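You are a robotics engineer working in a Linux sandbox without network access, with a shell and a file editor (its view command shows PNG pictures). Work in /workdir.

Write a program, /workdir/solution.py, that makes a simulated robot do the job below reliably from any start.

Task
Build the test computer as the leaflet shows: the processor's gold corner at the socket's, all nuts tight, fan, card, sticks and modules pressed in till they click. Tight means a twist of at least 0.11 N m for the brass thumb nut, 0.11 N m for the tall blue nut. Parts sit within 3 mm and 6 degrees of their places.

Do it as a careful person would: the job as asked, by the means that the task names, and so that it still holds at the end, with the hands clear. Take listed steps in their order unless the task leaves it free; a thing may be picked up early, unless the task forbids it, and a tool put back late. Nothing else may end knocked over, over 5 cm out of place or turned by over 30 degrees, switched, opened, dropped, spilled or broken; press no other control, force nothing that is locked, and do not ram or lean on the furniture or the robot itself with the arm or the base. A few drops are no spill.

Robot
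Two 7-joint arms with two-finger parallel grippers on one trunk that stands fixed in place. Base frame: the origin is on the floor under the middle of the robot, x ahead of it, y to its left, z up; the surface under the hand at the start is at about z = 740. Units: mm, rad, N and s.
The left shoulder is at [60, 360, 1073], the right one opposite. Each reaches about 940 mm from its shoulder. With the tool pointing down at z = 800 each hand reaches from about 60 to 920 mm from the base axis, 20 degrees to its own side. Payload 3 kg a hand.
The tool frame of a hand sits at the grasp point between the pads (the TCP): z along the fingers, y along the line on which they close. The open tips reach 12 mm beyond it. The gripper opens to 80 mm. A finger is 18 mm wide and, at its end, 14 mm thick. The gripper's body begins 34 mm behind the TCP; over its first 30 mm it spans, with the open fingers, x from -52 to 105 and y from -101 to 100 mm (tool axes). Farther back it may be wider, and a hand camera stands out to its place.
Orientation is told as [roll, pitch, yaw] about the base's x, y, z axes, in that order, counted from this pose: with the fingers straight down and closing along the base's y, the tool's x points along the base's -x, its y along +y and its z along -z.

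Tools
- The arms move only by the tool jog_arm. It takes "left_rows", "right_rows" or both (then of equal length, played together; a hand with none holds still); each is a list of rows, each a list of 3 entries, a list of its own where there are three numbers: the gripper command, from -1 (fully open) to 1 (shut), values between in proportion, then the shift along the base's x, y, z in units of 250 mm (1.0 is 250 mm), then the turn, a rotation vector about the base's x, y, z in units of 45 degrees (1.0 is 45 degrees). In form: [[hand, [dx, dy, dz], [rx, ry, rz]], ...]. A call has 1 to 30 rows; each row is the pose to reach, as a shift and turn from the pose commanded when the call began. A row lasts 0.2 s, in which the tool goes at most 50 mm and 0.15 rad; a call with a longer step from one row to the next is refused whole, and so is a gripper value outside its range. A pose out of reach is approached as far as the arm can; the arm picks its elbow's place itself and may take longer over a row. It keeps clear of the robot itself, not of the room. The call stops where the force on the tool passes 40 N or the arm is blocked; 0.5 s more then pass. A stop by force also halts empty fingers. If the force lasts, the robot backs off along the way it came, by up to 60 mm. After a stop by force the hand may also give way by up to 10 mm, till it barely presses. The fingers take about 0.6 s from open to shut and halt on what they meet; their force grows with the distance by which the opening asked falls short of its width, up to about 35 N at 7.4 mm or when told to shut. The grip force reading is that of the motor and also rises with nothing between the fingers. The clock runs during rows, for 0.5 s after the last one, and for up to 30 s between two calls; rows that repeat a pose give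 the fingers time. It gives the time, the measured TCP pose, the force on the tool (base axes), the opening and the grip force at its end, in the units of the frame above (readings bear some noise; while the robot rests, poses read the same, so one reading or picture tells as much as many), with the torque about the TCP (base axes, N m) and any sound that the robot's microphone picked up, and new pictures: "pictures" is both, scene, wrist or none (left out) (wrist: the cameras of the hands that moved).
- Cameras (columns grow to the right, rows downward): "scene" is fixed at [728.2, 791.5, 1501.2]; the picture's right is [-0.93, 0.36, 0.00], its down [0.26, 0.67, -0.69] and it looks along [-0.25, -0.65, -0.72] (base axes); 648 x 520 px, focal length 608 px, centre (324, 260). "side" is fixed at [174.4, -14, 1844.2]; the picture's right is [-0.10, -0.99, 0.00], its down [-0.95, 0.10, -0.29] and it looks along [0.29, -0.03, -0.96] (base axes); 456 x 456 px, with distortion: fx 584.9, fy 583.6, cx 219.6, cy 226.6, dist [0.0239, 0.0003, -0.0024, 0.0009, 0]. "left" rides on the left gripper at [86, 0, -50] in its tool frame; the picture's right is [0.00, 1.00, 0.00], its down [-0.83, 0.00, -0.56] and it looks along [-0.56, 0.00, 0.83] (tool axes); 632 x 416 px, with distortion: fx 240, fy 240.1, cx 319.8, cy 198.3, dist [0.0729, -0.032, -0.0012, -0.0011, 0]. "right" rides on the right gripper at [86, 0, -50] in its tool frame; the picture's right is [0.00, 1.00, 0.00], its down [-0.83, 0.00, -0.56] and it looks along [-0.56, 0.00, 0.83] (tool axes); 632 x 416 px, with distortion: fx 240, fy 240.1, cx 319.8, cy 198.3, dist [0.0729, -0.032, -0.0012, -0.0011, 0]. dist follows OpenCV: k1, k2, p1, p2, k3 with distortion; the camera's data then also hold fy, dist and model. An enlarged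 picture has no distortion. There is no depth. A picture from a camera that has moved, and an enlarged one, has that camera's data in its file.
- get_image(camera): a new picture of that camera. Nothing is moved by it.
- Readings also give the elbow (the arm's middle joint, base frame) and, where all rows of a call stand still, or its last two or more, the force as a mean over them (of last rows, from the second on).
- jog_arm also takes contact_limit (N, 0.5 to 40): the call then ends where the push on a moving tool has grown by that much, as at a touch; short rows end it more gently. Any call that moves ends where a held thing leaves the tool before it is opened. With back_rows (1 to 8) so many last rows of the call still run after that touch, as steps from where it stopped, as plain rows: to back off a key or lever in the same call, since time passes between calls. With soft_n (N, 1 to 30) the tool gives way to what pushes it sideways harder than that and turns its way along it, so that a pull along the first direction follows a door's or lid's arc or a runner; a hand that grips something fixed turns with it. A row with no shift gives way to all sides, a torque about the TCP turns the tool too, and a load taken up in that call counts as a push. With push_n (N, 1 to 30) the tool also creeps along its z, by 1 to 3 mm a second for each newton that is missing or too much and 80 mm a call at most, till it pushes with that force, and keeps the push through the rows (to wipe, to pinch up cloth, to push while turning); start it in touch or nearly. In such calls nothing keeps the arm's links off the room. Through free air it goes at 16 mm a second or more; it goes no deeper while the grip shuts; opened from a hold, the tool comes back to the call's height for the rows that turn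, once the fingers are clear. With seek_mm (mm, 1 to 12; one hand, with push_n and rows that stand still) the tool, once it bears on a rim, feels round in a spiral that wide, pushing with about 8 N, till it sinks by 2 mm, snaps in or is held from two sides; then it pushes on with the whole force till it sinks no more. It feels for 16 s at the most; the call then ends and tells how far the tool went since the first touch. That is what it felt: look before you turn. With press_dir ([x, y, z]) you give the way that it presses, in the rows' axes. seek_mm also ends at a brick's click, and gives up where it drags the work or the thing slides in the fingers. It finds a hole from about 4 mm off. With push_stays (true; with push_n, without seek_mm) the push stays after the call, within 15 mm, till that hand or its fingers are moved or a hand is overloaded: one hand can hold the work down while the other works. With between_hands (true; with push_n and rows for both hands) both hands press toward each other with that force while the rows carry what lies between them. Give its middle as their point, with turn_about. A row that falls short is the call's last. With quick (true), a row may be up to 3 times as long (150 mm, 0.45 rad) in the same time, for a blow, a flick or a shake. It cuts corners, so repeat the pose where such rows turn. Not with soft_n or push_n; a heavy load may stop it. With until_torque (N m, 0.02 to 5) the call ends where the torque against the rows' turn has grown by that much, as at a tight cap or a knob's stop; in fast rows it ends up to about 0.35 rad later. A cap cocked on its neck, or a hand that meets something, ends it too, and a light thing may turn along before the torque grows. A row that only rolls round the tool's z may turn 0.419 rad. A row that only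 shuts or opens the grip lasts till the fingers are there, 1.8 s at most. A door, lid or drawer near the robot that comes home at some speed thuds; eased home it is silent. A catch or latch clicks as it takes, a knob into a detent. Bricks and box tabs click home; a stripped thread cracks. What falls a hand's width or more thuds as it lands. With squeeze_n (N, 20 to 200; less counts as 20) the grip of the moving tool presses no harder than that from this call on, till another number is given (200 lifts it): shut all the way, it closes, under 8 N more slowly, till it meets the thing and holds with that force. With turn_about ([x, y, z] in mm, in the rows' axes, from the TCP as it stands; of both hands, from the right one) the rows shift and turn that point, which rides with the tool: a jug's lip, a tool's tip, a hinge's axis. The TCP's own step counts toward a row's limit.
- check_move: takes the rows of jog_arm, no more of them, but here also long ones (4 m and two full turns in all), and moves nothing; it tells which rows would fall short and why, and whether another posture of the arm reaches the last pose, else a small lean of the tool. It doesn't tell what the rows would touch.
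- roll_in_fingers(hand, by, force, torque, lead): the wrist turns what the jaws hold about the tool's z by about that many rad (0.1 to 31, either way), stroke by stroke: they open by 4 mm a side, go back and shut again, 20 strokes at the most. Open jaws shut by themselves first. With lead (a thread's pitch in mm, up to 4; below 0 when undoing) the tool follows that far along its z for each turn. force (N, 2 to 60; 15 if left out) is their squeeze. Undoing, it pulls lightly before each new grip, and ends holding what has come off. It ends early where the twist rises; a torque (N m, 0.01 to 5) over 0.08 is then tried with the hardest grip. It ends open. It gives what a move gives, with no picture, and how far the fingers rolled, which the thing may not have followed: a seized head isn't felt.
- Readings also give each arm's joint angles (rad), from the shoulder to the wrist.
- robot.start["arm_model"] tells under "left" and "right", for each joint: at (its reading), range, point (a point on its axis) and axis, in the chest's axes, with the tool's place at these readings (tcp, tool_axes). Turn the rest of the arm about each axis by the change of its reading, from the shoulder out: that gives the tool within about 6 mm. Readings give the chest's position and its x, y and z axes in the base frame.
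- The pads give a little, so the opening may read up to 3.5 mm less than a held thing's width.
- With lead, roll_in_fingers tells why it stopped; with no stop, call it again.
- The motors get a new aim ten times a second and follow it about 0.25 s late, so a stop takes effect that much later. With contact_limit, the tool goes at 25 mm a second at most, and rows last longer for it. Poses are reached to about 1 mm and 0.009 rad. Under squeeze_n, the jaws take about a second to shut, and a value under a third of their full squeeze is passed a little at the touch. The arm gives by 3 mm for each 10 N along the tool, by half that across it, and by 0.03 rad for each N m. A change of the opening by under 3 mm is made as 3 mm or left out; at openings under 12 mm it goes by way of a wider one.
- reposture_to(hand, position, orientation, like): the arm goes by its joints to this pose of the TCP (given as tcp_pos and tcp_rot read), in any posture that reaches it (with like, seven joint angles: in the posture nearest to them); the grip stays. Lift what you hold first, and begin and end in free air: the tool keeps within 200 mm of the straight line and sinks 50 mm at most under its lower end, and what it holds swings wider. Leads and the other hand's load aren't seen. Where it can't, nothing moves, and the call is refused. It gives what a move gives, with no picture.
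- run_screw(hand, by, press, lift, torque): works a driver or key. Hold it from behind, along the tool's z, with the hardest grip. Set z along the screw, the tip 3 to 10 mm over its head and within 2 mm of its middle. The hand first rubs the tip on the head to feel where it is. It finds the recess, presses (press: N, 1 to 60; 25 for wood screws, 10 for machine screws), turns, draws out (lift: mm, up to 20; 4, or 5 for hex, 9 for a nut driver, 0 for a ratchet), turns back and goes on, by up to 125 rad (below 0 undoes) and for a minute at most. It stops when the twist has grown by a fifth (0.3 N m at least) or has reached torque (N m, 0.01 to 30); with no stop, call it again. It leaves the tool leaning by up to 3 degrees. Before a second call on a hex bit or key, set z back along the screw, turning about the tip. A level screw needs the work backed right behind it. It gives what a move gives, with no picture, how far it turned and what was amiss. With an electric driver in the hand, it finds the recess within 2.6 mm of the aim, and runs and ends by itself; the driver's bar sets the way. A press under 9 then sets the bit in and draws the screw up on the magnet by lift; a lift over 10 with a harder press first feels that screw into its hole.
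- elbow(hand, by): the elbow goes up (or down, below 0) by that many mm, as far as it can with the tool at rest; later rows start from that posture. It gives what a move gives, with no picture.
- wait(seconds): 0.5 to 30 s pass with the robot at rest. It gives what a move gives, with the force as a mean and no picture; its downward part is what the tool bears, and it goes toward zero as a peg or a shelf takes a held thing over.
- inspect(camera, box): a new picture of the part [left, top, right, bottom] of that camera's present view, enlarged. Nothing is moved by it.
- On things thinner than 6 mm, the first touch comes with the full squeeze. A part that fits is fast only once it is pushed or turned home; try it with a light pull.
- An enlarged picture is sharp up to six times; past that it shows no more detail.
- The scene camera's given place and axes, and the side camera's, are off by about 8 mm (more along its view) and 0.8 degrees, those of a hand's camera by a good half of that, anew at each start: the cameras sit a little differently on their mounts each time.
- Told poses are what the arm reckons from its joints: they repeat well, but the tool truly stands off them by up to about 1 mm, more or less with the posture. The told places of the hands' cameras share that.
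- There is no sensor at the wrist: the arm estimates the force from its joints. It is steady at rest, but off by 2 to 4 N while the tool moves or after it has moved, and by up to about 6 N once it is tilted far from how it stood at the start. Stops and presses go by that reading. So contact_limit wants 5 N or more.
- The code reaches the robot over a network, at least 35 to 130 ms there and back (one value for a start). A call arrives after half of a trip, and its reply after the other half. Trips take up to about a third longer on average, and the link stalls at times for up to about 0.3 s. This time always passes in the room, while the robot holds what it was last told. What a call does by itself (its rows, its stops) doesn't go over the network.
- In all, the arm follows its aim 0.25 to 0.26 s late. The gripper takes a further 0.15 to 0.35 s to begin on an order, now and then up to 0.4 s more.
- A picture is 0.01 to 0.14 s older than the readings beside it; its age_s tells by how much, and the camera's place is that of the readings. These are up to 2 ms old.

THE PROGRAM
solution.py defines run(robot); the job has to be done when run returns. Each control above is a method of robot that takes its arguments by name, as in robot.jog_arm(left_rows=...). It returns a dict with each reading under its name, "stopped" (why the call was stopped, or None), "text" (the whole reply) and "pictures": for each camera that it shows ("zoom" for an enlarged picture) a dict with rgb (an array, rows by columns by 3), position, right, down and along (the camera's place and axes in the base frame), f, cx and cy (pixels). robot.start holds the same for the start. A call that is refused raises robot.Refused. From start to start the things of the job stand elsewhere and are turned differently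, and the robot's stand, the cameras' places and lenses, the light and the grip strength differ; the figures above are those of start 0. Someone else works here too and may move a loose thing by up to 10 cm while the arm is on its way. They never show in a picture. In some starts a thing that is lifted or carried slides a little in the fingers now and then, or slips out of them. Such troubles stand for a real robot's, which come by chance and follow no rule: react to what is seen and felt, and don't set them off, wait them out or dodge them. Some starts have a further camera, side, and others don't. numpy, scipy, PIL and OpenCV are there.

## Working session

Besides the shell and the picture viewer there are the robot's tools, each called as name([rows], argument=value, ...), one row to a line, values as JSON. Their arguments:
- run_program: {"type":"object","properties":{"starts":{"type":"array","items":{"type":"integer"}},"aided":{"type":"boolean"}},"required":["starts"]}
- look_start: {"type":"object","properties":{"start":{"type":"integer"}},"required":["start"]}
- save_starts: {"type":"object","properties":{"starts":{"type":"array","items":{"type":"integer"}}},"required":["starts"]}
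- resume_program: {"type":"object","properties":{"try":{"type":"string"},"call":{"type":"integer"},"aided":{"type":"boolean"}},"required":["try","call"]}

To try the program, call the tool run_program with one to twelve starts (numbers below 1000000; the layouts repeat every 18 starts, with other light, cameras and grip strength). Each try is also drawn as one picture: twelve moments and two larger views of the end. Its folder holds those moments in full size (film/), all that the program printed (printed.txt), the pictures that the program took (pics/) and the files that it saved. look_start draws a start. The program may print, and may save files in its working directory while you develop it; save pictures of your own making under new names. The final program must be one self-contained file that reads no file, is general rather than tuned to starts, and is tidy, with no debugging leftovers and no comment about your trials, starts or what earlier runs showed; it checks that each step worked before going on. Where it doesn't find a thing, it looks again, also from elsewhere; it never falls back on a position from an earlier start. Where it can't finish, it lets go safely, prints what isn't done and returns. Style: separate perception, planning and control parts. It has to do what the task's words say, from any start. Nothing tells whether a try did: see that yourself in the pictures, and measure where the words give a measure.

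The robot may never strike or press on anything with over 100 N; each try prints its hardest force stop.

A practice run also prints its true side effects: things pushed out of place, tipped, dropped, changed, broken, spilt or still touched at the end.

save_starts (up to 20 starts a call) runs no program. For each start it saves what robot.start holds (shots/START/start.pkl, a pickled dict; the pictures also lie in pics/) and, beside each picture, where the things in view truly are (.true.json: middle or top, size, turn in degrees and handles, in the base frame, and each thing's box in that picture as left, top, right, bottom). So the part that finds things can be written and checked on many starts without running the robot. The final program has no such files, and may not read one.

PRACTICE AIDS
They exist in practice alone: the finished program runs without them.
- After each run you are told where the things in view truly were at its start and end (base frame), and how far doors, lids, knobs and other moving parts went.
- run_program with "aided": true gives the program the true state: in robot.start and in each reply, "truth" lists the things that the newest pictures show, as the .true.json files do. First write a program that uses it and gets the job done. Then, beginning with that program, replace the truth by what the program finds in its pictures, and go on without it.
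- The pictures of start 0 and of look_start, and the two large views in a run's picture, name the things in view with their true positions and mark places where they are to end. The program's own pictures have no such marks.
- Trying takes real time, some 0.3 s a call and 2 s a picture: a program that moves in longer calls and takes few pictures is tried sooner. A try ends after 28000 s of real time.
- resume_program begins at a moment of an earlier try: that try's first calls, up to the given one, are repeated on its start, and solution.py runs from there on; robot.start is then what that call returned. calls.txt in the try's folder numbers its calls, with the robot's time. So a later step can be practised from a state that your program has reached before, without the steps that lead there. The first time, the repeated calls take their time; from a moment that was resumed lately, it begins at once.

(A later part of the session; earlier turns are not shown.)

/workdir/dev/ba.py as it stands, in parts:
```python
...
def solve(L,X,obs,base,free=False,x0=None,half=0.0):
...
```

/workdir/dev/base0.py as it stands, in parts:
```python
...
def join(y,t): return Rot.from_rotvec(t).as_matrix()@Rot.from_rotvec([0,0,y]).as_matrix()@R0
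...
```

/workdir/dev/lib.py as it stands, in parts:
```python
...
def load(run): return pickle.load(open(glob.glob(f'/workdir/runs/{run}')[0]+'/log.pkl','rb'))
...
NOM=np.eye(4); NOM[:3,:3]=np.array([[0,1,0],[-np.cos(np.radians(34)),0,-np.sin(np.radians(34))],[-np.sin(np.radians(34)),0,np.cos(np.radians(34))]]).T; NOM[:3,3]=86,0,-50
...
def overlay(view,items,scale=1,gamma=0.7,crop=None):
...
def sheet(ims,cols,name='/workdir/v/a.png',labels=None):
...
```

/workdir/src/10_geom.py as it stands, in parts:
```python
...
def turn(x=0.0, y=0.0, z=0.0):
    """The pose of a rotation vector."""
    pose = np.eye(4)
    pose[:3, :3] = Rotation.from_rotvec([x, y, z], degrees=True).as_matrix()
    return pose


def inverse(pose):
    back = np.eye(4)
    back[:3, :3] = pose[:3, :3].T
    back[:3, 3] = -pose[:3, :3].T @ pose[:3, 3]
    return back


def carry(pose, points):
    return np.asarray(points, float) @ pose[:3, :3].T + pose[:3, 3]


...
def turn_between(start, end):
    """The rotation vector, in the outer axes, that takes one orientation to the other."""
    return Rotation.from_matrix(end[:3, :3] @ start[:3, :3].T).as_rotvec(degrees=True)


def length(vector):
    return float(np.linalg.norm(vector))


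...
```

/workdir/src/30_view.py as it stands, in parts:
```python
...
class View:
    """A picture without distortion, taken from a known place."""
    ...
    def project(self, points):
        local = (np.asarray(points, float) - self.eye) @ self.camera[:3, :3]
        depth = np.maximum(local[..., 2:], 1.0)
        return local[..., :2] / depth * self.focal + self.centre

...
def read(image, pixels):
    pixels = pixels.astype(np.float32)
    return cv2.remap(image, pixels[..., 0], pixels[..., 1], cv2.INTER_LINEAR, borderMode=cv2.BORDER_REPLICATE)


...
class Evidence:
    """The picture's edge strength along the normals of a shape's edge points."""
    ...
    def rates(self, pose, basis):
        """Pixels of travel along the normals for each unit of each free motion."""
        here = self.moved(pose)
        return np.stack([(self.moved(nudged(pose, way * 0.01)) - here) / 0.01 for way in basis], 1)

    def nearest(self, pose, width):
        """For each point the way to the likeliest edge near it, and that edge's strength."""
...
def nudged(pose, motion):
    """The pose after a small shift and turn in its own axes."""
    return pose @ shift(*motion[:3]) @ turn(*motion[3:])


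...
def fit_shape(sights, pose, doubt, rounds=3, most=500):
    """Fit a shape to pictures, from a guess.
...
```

View /workdir/v/a.png

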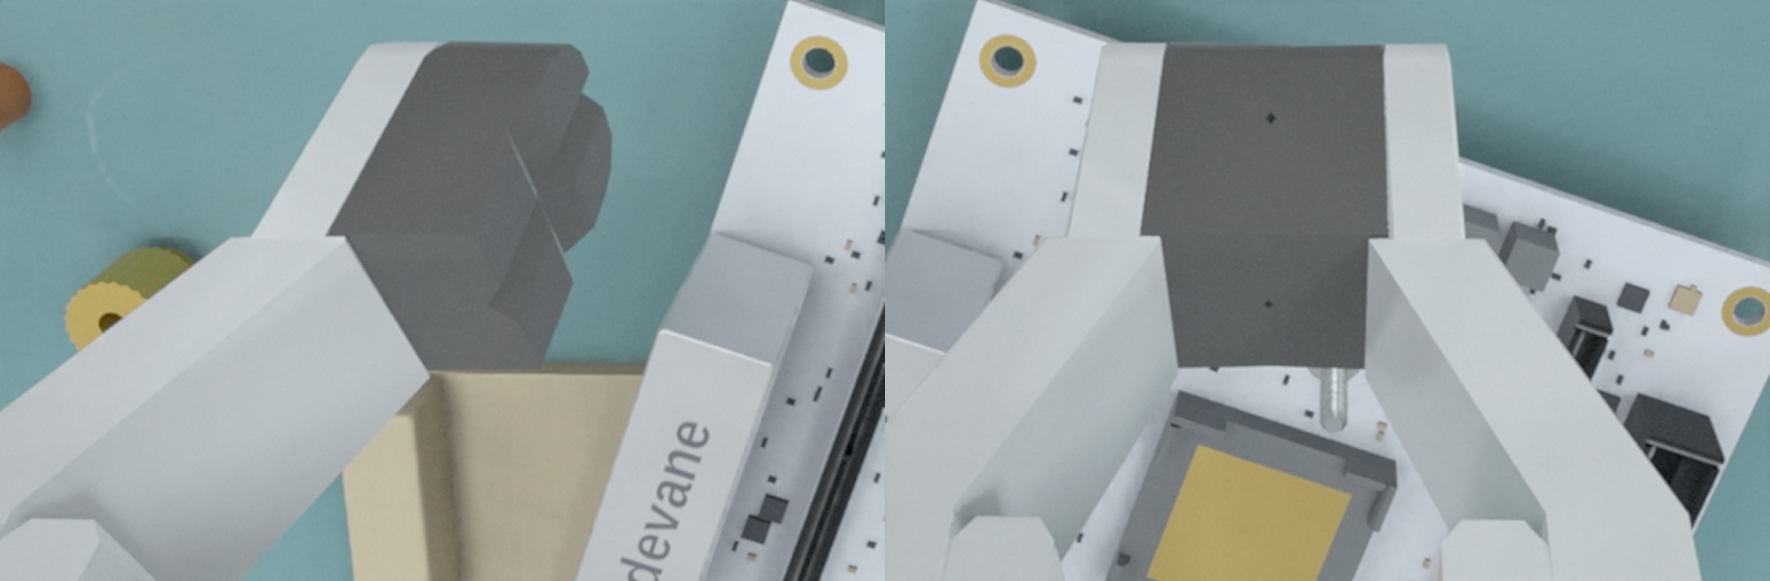

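```bash
cd /workdir; cat >> dev/lib.py <<'E'
def ray(view,uv):
    f=(np.array(uv,float)-view.centre)/view.focal
    return view.camera[:3,:3]@np.r_[f,1]
def onplane(view,uv,axis,val,pose=np.eye(4)):
    B=inverse(pose); e=carry(B,view.eye); r=B[:3,:3]@ray(view,uv)
    return e+r*(val-e[axis])/r[axis]
def measure(make,par,sets,free,its=5,reach=(1.5,1.0,0.7,0.5,0.5,0.5,0.5,0.5),prior=1.0,verbose=True):
    """make(par,extra)->solids; sets: list of dict(views=[(view,extra)],pose,doubt). Joint fit of dimensions and poses."""
    par=dict(par); p0=dict(par); nf=len(free)
    for it in range(its):
        H=np.eye(nf)*prior; b=np.array([p0[k]-par[k] for k in free])*prior; keep=[]; errs=[]; cache={}
        for S in sets:
            basis=np.diag(np.array(S['doubt'],float))[np.array(S['doubt'])>0]
            Js,Ks,es,ws=[],[],[],[]
            for v,x in S['views']:
                if x not in cache: cache[x]=(make(par,x),[make({**par,k:par[k]+0.01},x) for k in free])
                sol,alts=cache[x]
                ev=Evidence(sol,S['pose'],v,reach[it]*3,700)
                if len(ev.points)<5: continue
                e,s=ev.nearest(S['pose'],max(reach[it]*ev.scale*0.6,0.8))
                K=np.zeros((len(e),nf))
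                for o in set(ev.owner):
                    m=ev.owner==o; P=ev.points[m]; a=sol[o].starts; d=sol[o].ends-a
                    t=np.clip(np.einsum('pek,ek->pe',P[:,None]-a,d)/np.maximum((d*d).sum(1),1e-9),0,1)
                    i=np.linalg.norm(a+t[...,None]*d-P[:,None],axis=2).argmin(1); t=t[np.arange(len(P)),i]
                    for k,alt in enumerate(alts):
                        Q=alt[o].starts[i]+(alt[o].ends-alt[o].starts)[i]*t[:,None]
                        K[m,k]=np.sum((v.project(carry(S['pose'],Q))-ev.pixels[m])*ev.normals[m],1)/0.01
                Js.append(ev.rates(S['pose'],basis) if len(basis) else np.zeros((len(e),0))); Ks.append(K); es.append(e)
                ws.append(s/(1+(e/max(reach[it]*ev.scale*0.5,0.8))**2)**2)
                errs.append(e[s>0.4])
            J,K,e,w=np.vstack(Js),np.vstack(Ks),np.concatenate(es),np.concatenate(ws)
            A=np.linalg.inv(J.T@(J*w[:,None])+np.eye(len(basis))*1.0); B=J.T@(K*w[:,None]); c=J.T@(w*e)
            H+=K.T@(K*w[:,None])-B.T@A@B; b+=K.T@(w*e)-B.T@A@c; keep.append((S,basis,A,B,c))
        d=np.linalg.solve(H,b) if nf else np.zeros(0)
        for k,x in zip(free,d): par[k]+=x
        for S,basis,A,B,c in keep:
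            if len(basis): S['pose']=nudged(S['pose'],(A@(c-B@d))@basis)
    sd=np.sqrt(np.diag(np.linalg.inv(H))) if nf else []
    if verbose: print('rms',round(1.48*np.median(abs(np.concatenate(errs))),2),' '.join(f'{k}={par[k]:.2f}'+('?' if s>0.3 else '') for k,s in zip(free,sd)))
    return par
def ba_mount(t,r):
    T=NOM@turn(*r); T[:3,3]+=t; return T
BA={4:((4.68,4.73,-4.21),(0.44,-0.68,0.06)),22:((-8.24,-1.07,1.8),(0.24,-0.48,0.27)),9:((-1.23,4.23,0.98),(-0.58,-0.48,0.42))}
E
sed -n 70,90p dev/ba.py
python3 - <<'E'
exec(open('/workdir/dev/lib.py').read())
F=[p for p in load('007_start4') if p['tag']=='finger']
for mode in (0,1):
  M=ba_mount(*BA[4])
  if mode: M[:3,:3]=(turn(*BA[4][1])@NOM)[:3,:3]
  v=View(F[0],M); print(mode)
  for n,uv,x in [('A',(345,237),9),('B',(229,238),9),('C',(330,236),9),('D',(251,237),9),('E',(430,52),9),('F',(466,235),9),('G',(430,377),-9),('H',(543,367),-9),('I',(0,410),9),('J',(40,490),9),('K',(240,580),-9),('far',(573,283),-9)]:
    print(n,onplane(v,(np.array(uv)+0.5)/1.4-0.5,0,x)+[0,39.95,0],end=' ')
E
```

```text
if __name__=='__main__':
  for run in sys.argv[1:]:
    L,X,obs,tb=build(run); print(run,len(X),len(obs),tb['centre'],tb['foot_top_z'])
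    n=len(L)
    for name,base in (('cam',[(C(p),p['position']) for p in L]),('tcp',[(p['R']@NM,p['tcp']+p['R']@[86,0,-50.]) for p in L])):
        for FS in (0,1):
            v,r=solve(L,X,obs,base); 
            v2,r2=solve(L,X,obs,base,True); e=v2[7:7+6*n].reshape(n,6)
            print(name,'fixed r',round(r,2),'free r',round(r2,2),'mount t(tool)',NM@v2[:3],'rot deg(tool)',NM@v2[3:6]*0.573,'fscale%',round(v2[6]*FS,3),'pose sd',e.std(0)*[1,1,1,.573,.573,.573],'z',np.median((X+v2[7+6*n:].reshape(-1,3))[:,2]).round(2))
    FS=0
0
A [ 9.   -9.33 -3.94] B [  9.   -17.02  -4.04] C [  9.   -10.37  -3.87] D [  9.   -15.6   -3.97] E [  9.   -10.57  11.02] F [ 9.   -1.34 -3.76] G [-9.   -9.24 -3.85] H [-9.   -1.15 -3.08] I [  9.   -24.29 -14.99] J [  9.   -18.82 -19.3 ] K [ -9.   -15.77 -16.9 ] far [-9.   -1.3   3.38] 1
A [ 9.   -7.87 -6.24] B [  9.   -15.4   -6.36] C [ 9.   -8.88 -6.18] D [  9.   -14.01  -6.28] E [ 9.   -8.87  8.26] F [ 9.   -0.03 -6.04] G [-9.   -7.81 -6.36] H [-9.    0.16 -5.59] I [  9.   -22.7  -17.04] J [  9.   -17.41 -21.25] K [ -9.   -14.41 -19.16] far [-9.    0.07  0.72] 
```

```bash
cd /workdir; cat >> src/10_geom.py <<'E'
class Seam:
    """A lone straight edge that a camera may rely on."""

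    flat, show, tint = True, 'all', None

    def __init__(self, start, end):
        self.starts, self.ends = np.array([start], float), np.array([end], float)
        self.middle = (self.starts[0] + self.ends[0]) / 2
        self.radius = length(self.ends[0] - self.middle)

    def edges_from(self, eye):
        return self.starts, self.ends, np.array([False])


E
cat > dev/cal.py <<'E'
exec(open('/workdir/dev/lib.py').read())
par=dict(xt=7.5,zt=11,yp=8.9,yo=14,zr=-6,ys=7.85,zs=-6.3,yq=15.4,x6=9,y6=22.7,x7=-9,y7=14.4,y8=0,xf=-9,xn=9,x9=9,y9=17.4,yq7=7.85,xq=9,xq7=-9)
def make(p,w):
    S=[((p['xt'],1.5,p['zt']),(p['xt'],12.5,p['zt'])),((p['xn'],p['yp'],-5),(p['xn'],p['yp'],6)),((p['xn'],p['yo'],-5),(p['xn'],p['yo'],6)),
       ((p['xf'],.7,p['zr']),(p['xf'],7,p['zr'])),((8,p['ys'],p['zs']),(-8,p['ys'],p['zs'])),((p['xq'],p['yq'],-6.5),(p['x6'],p['y6'],-17)),
       ((p['xq7'],p['yq7'],-6.5),(p['x7'],p['y7'],-19)),((p['xf'],p['y8'],-5.5),(p['xf'],p['y8'],0))]
    return [Seam(*[(x,s*(y+w/2),z) for x,y,z in e]) for e in S for s in(-1,1)]
runs=[f'00[89]_start{s}' for s in range(36,54)]+['007_start4','007_start9','007_start22','006_start0']
sets=[]
t=time.time()
for r in runs:
    L=load(r)
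    for h in('left','right'):
        F=[p for p in L if p['tag']=='finger' and p['cam']==h and p['w']>5]
        if not F: continue
        V=[(View(p,NOM),round(p['w'],1)) for p in F]
        T,s=fit_shape([(v,make(par,w)) for v,w in V],np.eye(4),(9,9,9,0,0,0),rounds=2)
        T,s=fit_shape([(v,make(par,w)) for v,w in V],T,(1.5,1.5,1.5,1,1,1))
        sets.append(dict(views=V,pose=T,doubt=(3,3,3,2,2,2),name=r+h,s=s))
print(time.time()-t, np.array([S['s'] for S in sets]))
G=[S for S in sets if S['s']>0.5]
par=measure(make,par,G,['zt','yp','yo','zr','ys','zs','yq','x6','y6','x7','y7','y8','yq7','xq','xq7'],its=6,reach=(.6,.4,.3,.2,.2,.2))
M=[]
for S in G:
    m=inverse(S['pose'])@NOM; d=np.r_[m[:3,3]-NOM[:3,3],turn_between(NOM,m)]; M.append(d)
    if S['name'][:3] in('007','006'): print(S['name'],d)
M=np.array(M); print(M.mean(0),M.std(0),abs(M).max(0)); print(BA)
sheet([overlay(S['views'][k][0],[(make(par,S['views'][k][1]),S['pose'])]) for S in (sets[0],sets[13]) for k in (0,1,2)],3)
E
python3 dev/cal.py
```

```text
7.540480375289917 [0.65 0.67 0.64 0.69 0.67 0.69 0.68 0.71 0.68 0.67 0.66 0.72 0.67 0.59 0.72 0.69 0.68 0.66 0.62 0.65 0.68 0.65 0.66 0.67 0.67 0.7  0.71 0.65 0.72 0.63 0.64 0.69 0.71 0.73 0.66 0.62 0.68 0.51 0.66
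 0.74 0.77 0.68 0.6 ]
rms 0.29 zt=10.87? yp=9.42 yo=14.32 zr=-5.89? ys=8.02 zs=-6.52? yq=15.65 x6=9.93 y6=21.73 x7=-9.89 y7=15.19 y8=0.12 yq7=7.99 xq=9.04 xq7=-8.85
007_start4left [ 4.77  4.86 -4.69  0.49 -0.54  0.17]
007_start4right [-3.76 -0.68  0.89  0.17  0.61 -0.32]
007_start9left [-1.02  4.09  0.54 -0.54 -0.48  0.44]
007_start9right [ 6.6   4.35 -3.5  -0.21 -0.39  0.2 ]
007_start22left [-8.17 -1.22  1.53  0.26 -0.47  0.21]
007_start22right [ 6.04 -1.69 -7.62  0.38  0.1  -0.13]
006_start0left [ 4.97 -4.84 -5.7  -0.05 -0.59  0.45]
[ 0.26 -0.01 -0.65 -0.   -0.24  0.03] [4.05 2.47 4.86 0.26 0.32 0.27] [ 8.73  6.   10.4   0.61  1.15  0.54]
{4: ((4.68, 4.73, -4.21), (0.44, -0.68, 0.06)), 22: ((-8.24, -1.07, 1.8), (0.24, -0.48, 0.27)), 9: ((-1.23, 4.23, 0.98), (-0.58, -0.48, 0.42))}
```

View /workdir/v/a.png

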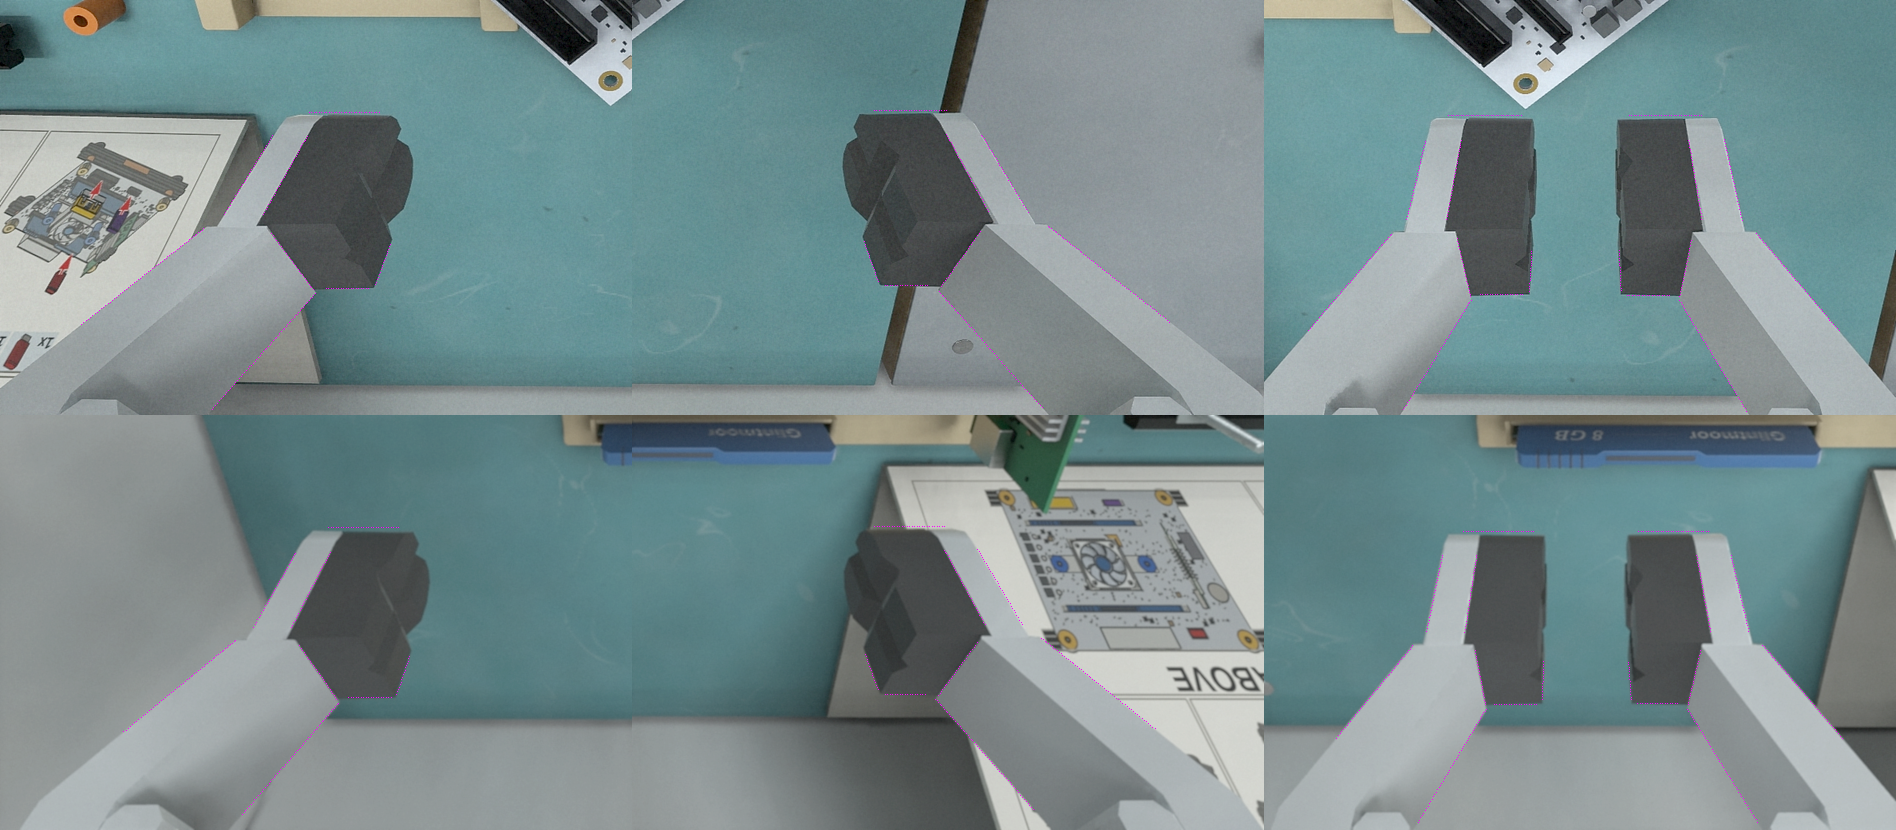

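```bash
cd /workdir; sed -i 's/^par=dict.*/par=dict(xt=7.0,zt=10.6,yp=9.42,yo=14.32,zr=-5.89,ys=8.02,zs=-6.52,yq=15.65,x6=9.93,y6=21.73,x7=-9.89,y7=15.19,y8=0.12,xf=-9,xn=9,yq7=7.99,xq=9.04,xq7=-8.85)/' dev/cal.py; sed -i "s/^G=.*/G=sets/" dev/cal.py; cat >> dev/cal.py <<'E'
pickle.dump({S['name']:inverse(S['pose'])@NOM for S in sets},open('/workdir/dev/mounts.pkl','wb'))
E
python3 dev/cal.py; python3 - <<'E'
exec(open('/workdir/dev/lib.py').read())
L=load('005_start0'); print([(i,p['cam'][0],p['tag']) for i,p in enumerate(L)])
L=load('006_start0'); print([(i,p['cam'][0],p['tag']) for i,p in enumerate(L)])
E
```

```text
8.18971061706543 [0.88 0.89 0.88 0.91 0.9  0.91 0.91 0.92 0.91 0.88 0.9  0.92 0.9  0.84 0.93 0.9  0.92 0.89 0.88 0.88 0.92 0.83 0.9  0.91 0.92 0.9  0.93 0.87 0.87 0.88 0.88 0.92 0.94 0.9  0.9  0.88 0.84 0.87 0.86
 0.9  0.91 0.88 0.85]
rms 0.29 zt=10.65? yp=9.42 yo=14.32 zr=-5.89? ys=8.02 zs=-6.54? yq=15.64 x6=9.93 y6=21.72 x7=-9.90 y7=15.19 y8=0.12 yq7=7.97 xq=9.04 xq7=-8.83
007_start4left [ 4.78  4.81 -4.69  0.48 -0.54  0.15]
007_start4right [-2.77 -0.96  2.3  -0.09 -0.59 -0.36]
007_start9left [-1.04  4.08  0.48 -0.53 -0.44  0.43]
007_start9right [ 6.59  4.37 -3.52 -0.21 -0.38  0.21]
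007_start22left [-8.18 -1.22  1.5   0.26 -0.46  0.21]
007_start22right [ 6.05 -1.66 -7.61  0.38  0.09 -0.12]
006_start0left [ 4.98 -4.84 -5.69 -0.05 -0.6   0.44]
[ 0.27 -0.02 -0.66 -0.01 -0.25  0.03] [4.03 2.47 4.88 0.26 0.29 0.27] [ 8.75  6.   10.47  0.61  1.12  0.54]
{4: ((4.68, 4.73, -4.21), (0.44, -0.68, 0.06)), 22: ((-8.24, -1.07, 1.8), (0.24, -0.48, 0.27)), 9: ((-1.23, 4.23, 0.98), (-0.58, -0.48, 0.42))}
[(0, 'l', 'board'), (1, 'l', 'boardq'), (2, 'l', 'boardq'), (3, 'l', 'boardq'), (4, 'l', 'boardq'), (5, 'l', 'boardobl'), (6, 'l', 'boardobl'), (7, 'l', 'boardobl'), (8, 'l', 'boardobl'), (9, 'r', 'sink'), (10, 'r', 'sink'), (11, 'r', 'sink'), (12, 'r', 'fan'), (13, 'r', 'fan'), (14, 'r', 'fan'), (15, 'r', 'cpu'), (16, 'r', 'cpu'), (17, 'r', 'cpu'), (18, 'r', 'red'), (19, 'r', 'red'), (20, 'r', 'red'), (21, 'r', 'purple'), (22, 'r', 'purple'), (23, 'r', 'purple'), (24, 'r', 'yellow'), (25, 'r', 'yellow'), (26, 'r', 'yellow'), (27, 'r', 'card'), (28, 'r', 'card'), (29, 'r', 'card'), (30, 'r', 'stick'), (31, 'r', 'stick'), (32, 'r', 'stick'), (33, 'r', 'blue'), (34, 'r', 'blue'), (35, 'r', 'blue'), (36, 'r', 'brass'), (37, 'r', 'brass'), (38, 'r', 'brass')]
[(0, 'r', 'hand'), (1, 'r', 'hand'), (2, 'r', 'hand'), (3, 'r', 'hand'), (4, 'r', 'hand'), (5, 'r', 'hand'), (6, 'r', 'hand'), (7, 'l', 'finger'), (8, 'l', 'finger'), (9, 'l', 'finger'), (10, 'l', 'finger'), (11, 'l', 'finger'), (12, 'l', 'finger'), (13, 'l', 'fingerfull'), (14, 'l', 'yaw'), (15, 'l', 'yaw'), (16, 'l', 'yaw'), (17, 'l', 'yaw'), (18, 'l', 'yaw'), (19, 'l', 'yaw'), (20, 'l', 'yaw'), (21, 'l', 'trans'), (22, 'l', 'trans'), (23, 'l', 'trans'), (24, 'l', 'trans'), (25, 'l', 'trans'), (26, 'l', 'trans'), (27, 'l', 'tilt'), (28, 'l', 'tilt'), (29, 'l', 'tilt'), (30, 'l', 'tilt')]
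```

```bash
cd /workdir; python3 - <<'E'
exec(open('/workdir/dev/lib.py').read())
st=pickle.load(open('shots/0/start.pkl','rb'))
for h in('left','right'):
    for k,v in st['arm_model'][h].items(): print(h,k,np.round(v,3).tolist())
print([k for k in st])
for s in (1,2,5,9):
    st=pickle.load(open(f'shots/{s}/start.pkl','rb')); print(st['left_tcp_pos'],st['right_tcp_pos'],st['chest position'],st['left_joint angles'],st['right_joint angles'])
L=load('006_start0')
sheet([p['rgb'][...,::-1] for p in L[:6]],3)
E
```

```text
left at [0.069, -0.366, 0.075, 2.612, 0.035, 0.896, 0.118]
left range [[-2.862, 2.862], [-1.728, 1.728], [-2.862, 2.862], [0.105, 3.037], [-2.862, 2.862], [-0.576, 3.124], [-3.648, 2.077]]
left point [[60.0, 360.0, 0.0], [60.0, 360.0, 0.0], [-52.9, 367.8, 295.0], [23.3, 356.3, 324.5], [371.7, 312.3, 148.7], [371.7, 312.3, 148.7], [459.0, 302.0, 41.6]]
left axis [[0.0, 0.0, -1.0], [0.069, 0.998, 0.0], [0.357, -0.025, -0.934], [0.138, 0.99, 0.027], [-0.775, 0.091, 0.625], [0.117, 0.993, -0.0], [0.001, 0.0, 1.0]]Traceback (most recent call last):
  File "<stdin>", line 4, in <module>
    return _wrapfunc(a, 'round', decimals=decimals, out=out)
    return _wrapit(obj, method, *args, **kwds)
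    result = getattr(arr, method)(*args, **kwds)
numpy._core._exceptions._UFuncOutputCastingError: Cannot cast ufunc 'multiply' output from dtype('float64') to dtype('bool') with casting rule 'same_kind'
```

View /workdir/v/a.png

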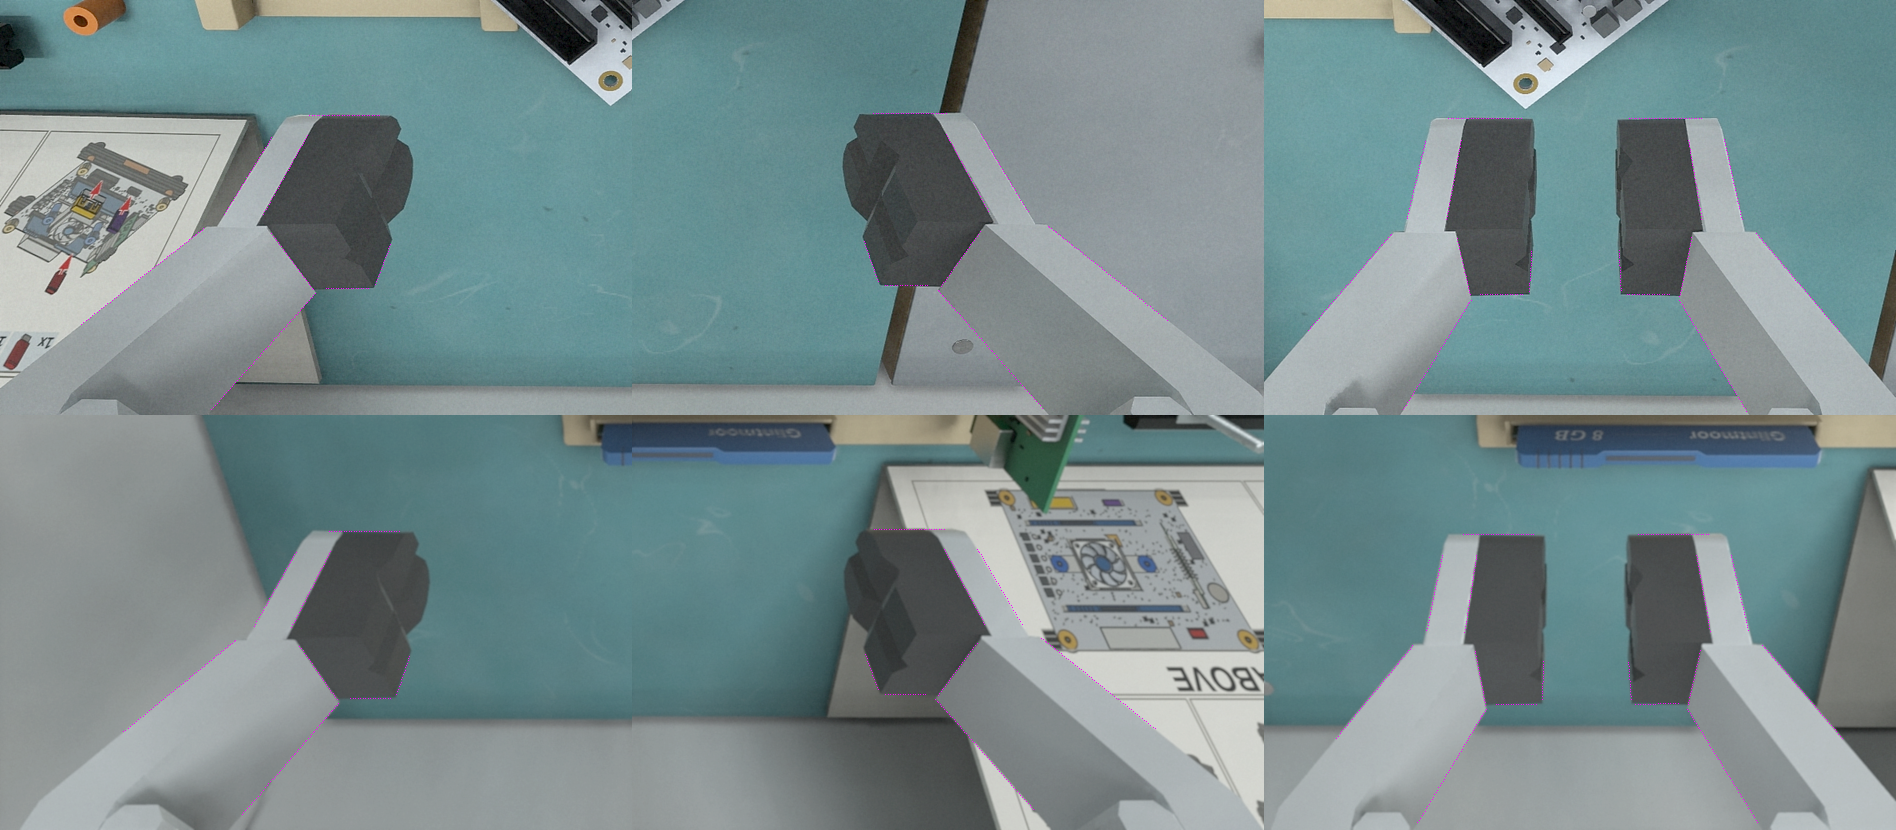

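```bash
cd /workdir; python3 - <<'E'
exec(open('/workdir/dev/lib.py').read())
st=pickle.load(open('shots/0/start.pkl','rb'))
for k,v in st['arm_model']['left'].items():
    if k not in('at','range','point','axis'): print(k,v)
print(st['arm_model']['right']['range'], list(st['arm_model']))
for s in (1,2,5,9):
    st=pickle.load(open(f'shots/{s}/start.pkl','rb')); print(st['left_tcp_pos'],st['right_tcp_pos'],st['chest position'],st['left_joint angles'],st['right_joint angles'])
L=load('006_start0')
sheet([p['rgb'][...,::-1] for p in L[:6]],3)
E
```

```text
slides [False, False, False, False, False, False, False]
tcp [459.0, 302.0, -58.4]
tool_axes [[-1.0, -0.0008, 0.0006], [-0.0008, 1.0, 0.0], [-0.0006, 0.0, -1.0]]
[[-2.86234, 2.86234], [-1.72788, 1.72788], [-2.86234, 2.86234], [0.10472, 3.03687], [-2.86234, 2.86234], [-0.57596, 3.12414], [-3.64774, 2.07694]] ['left', 'right']
[512.6, 247.3, 1094.0] [598.1, -189.8, 1011.2] [0.1, -0.1, 1072.9] [0.099, -0.264, 0.134, 2.297, 0.04, 1.105, 0.211] [0.213, 0.113, 0.096, 2.087, -0.014, 0.941, 0.318]
[547.5, 300.6, 1080.1] [571.9, -171.2, 1036.9] [0.1, 0.1, 1072.8] [0.056, -0.175, 0.063, 2.244, 0.012, 1.072, 0.112] [0.274, 0.03, 0.08, 2.124, -0.003, 0.988, 0.356]
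[428.0, 292.0, 1079.9] [649.7, -113.9, 1069.3] [0.1, -0.1, 1073.0] [0.086, -0.55, 0.089, 2.583, 0.052, 1.107, 0.138] [0.309, 0.279, 0.096, 1.703, -0.03, 1.159, 0.414]
[634.9, 284.0, 1077.9] [605.9, -243.1, 1065.0] [-0.0, 0.0, 1073.0] [0.087, 0.091, 0.045, 1.937, -0.003, 1.114, 0.134] [0.127, 0.038, 0.086, 2.037, -0.003, 1.068, 0.213]
```

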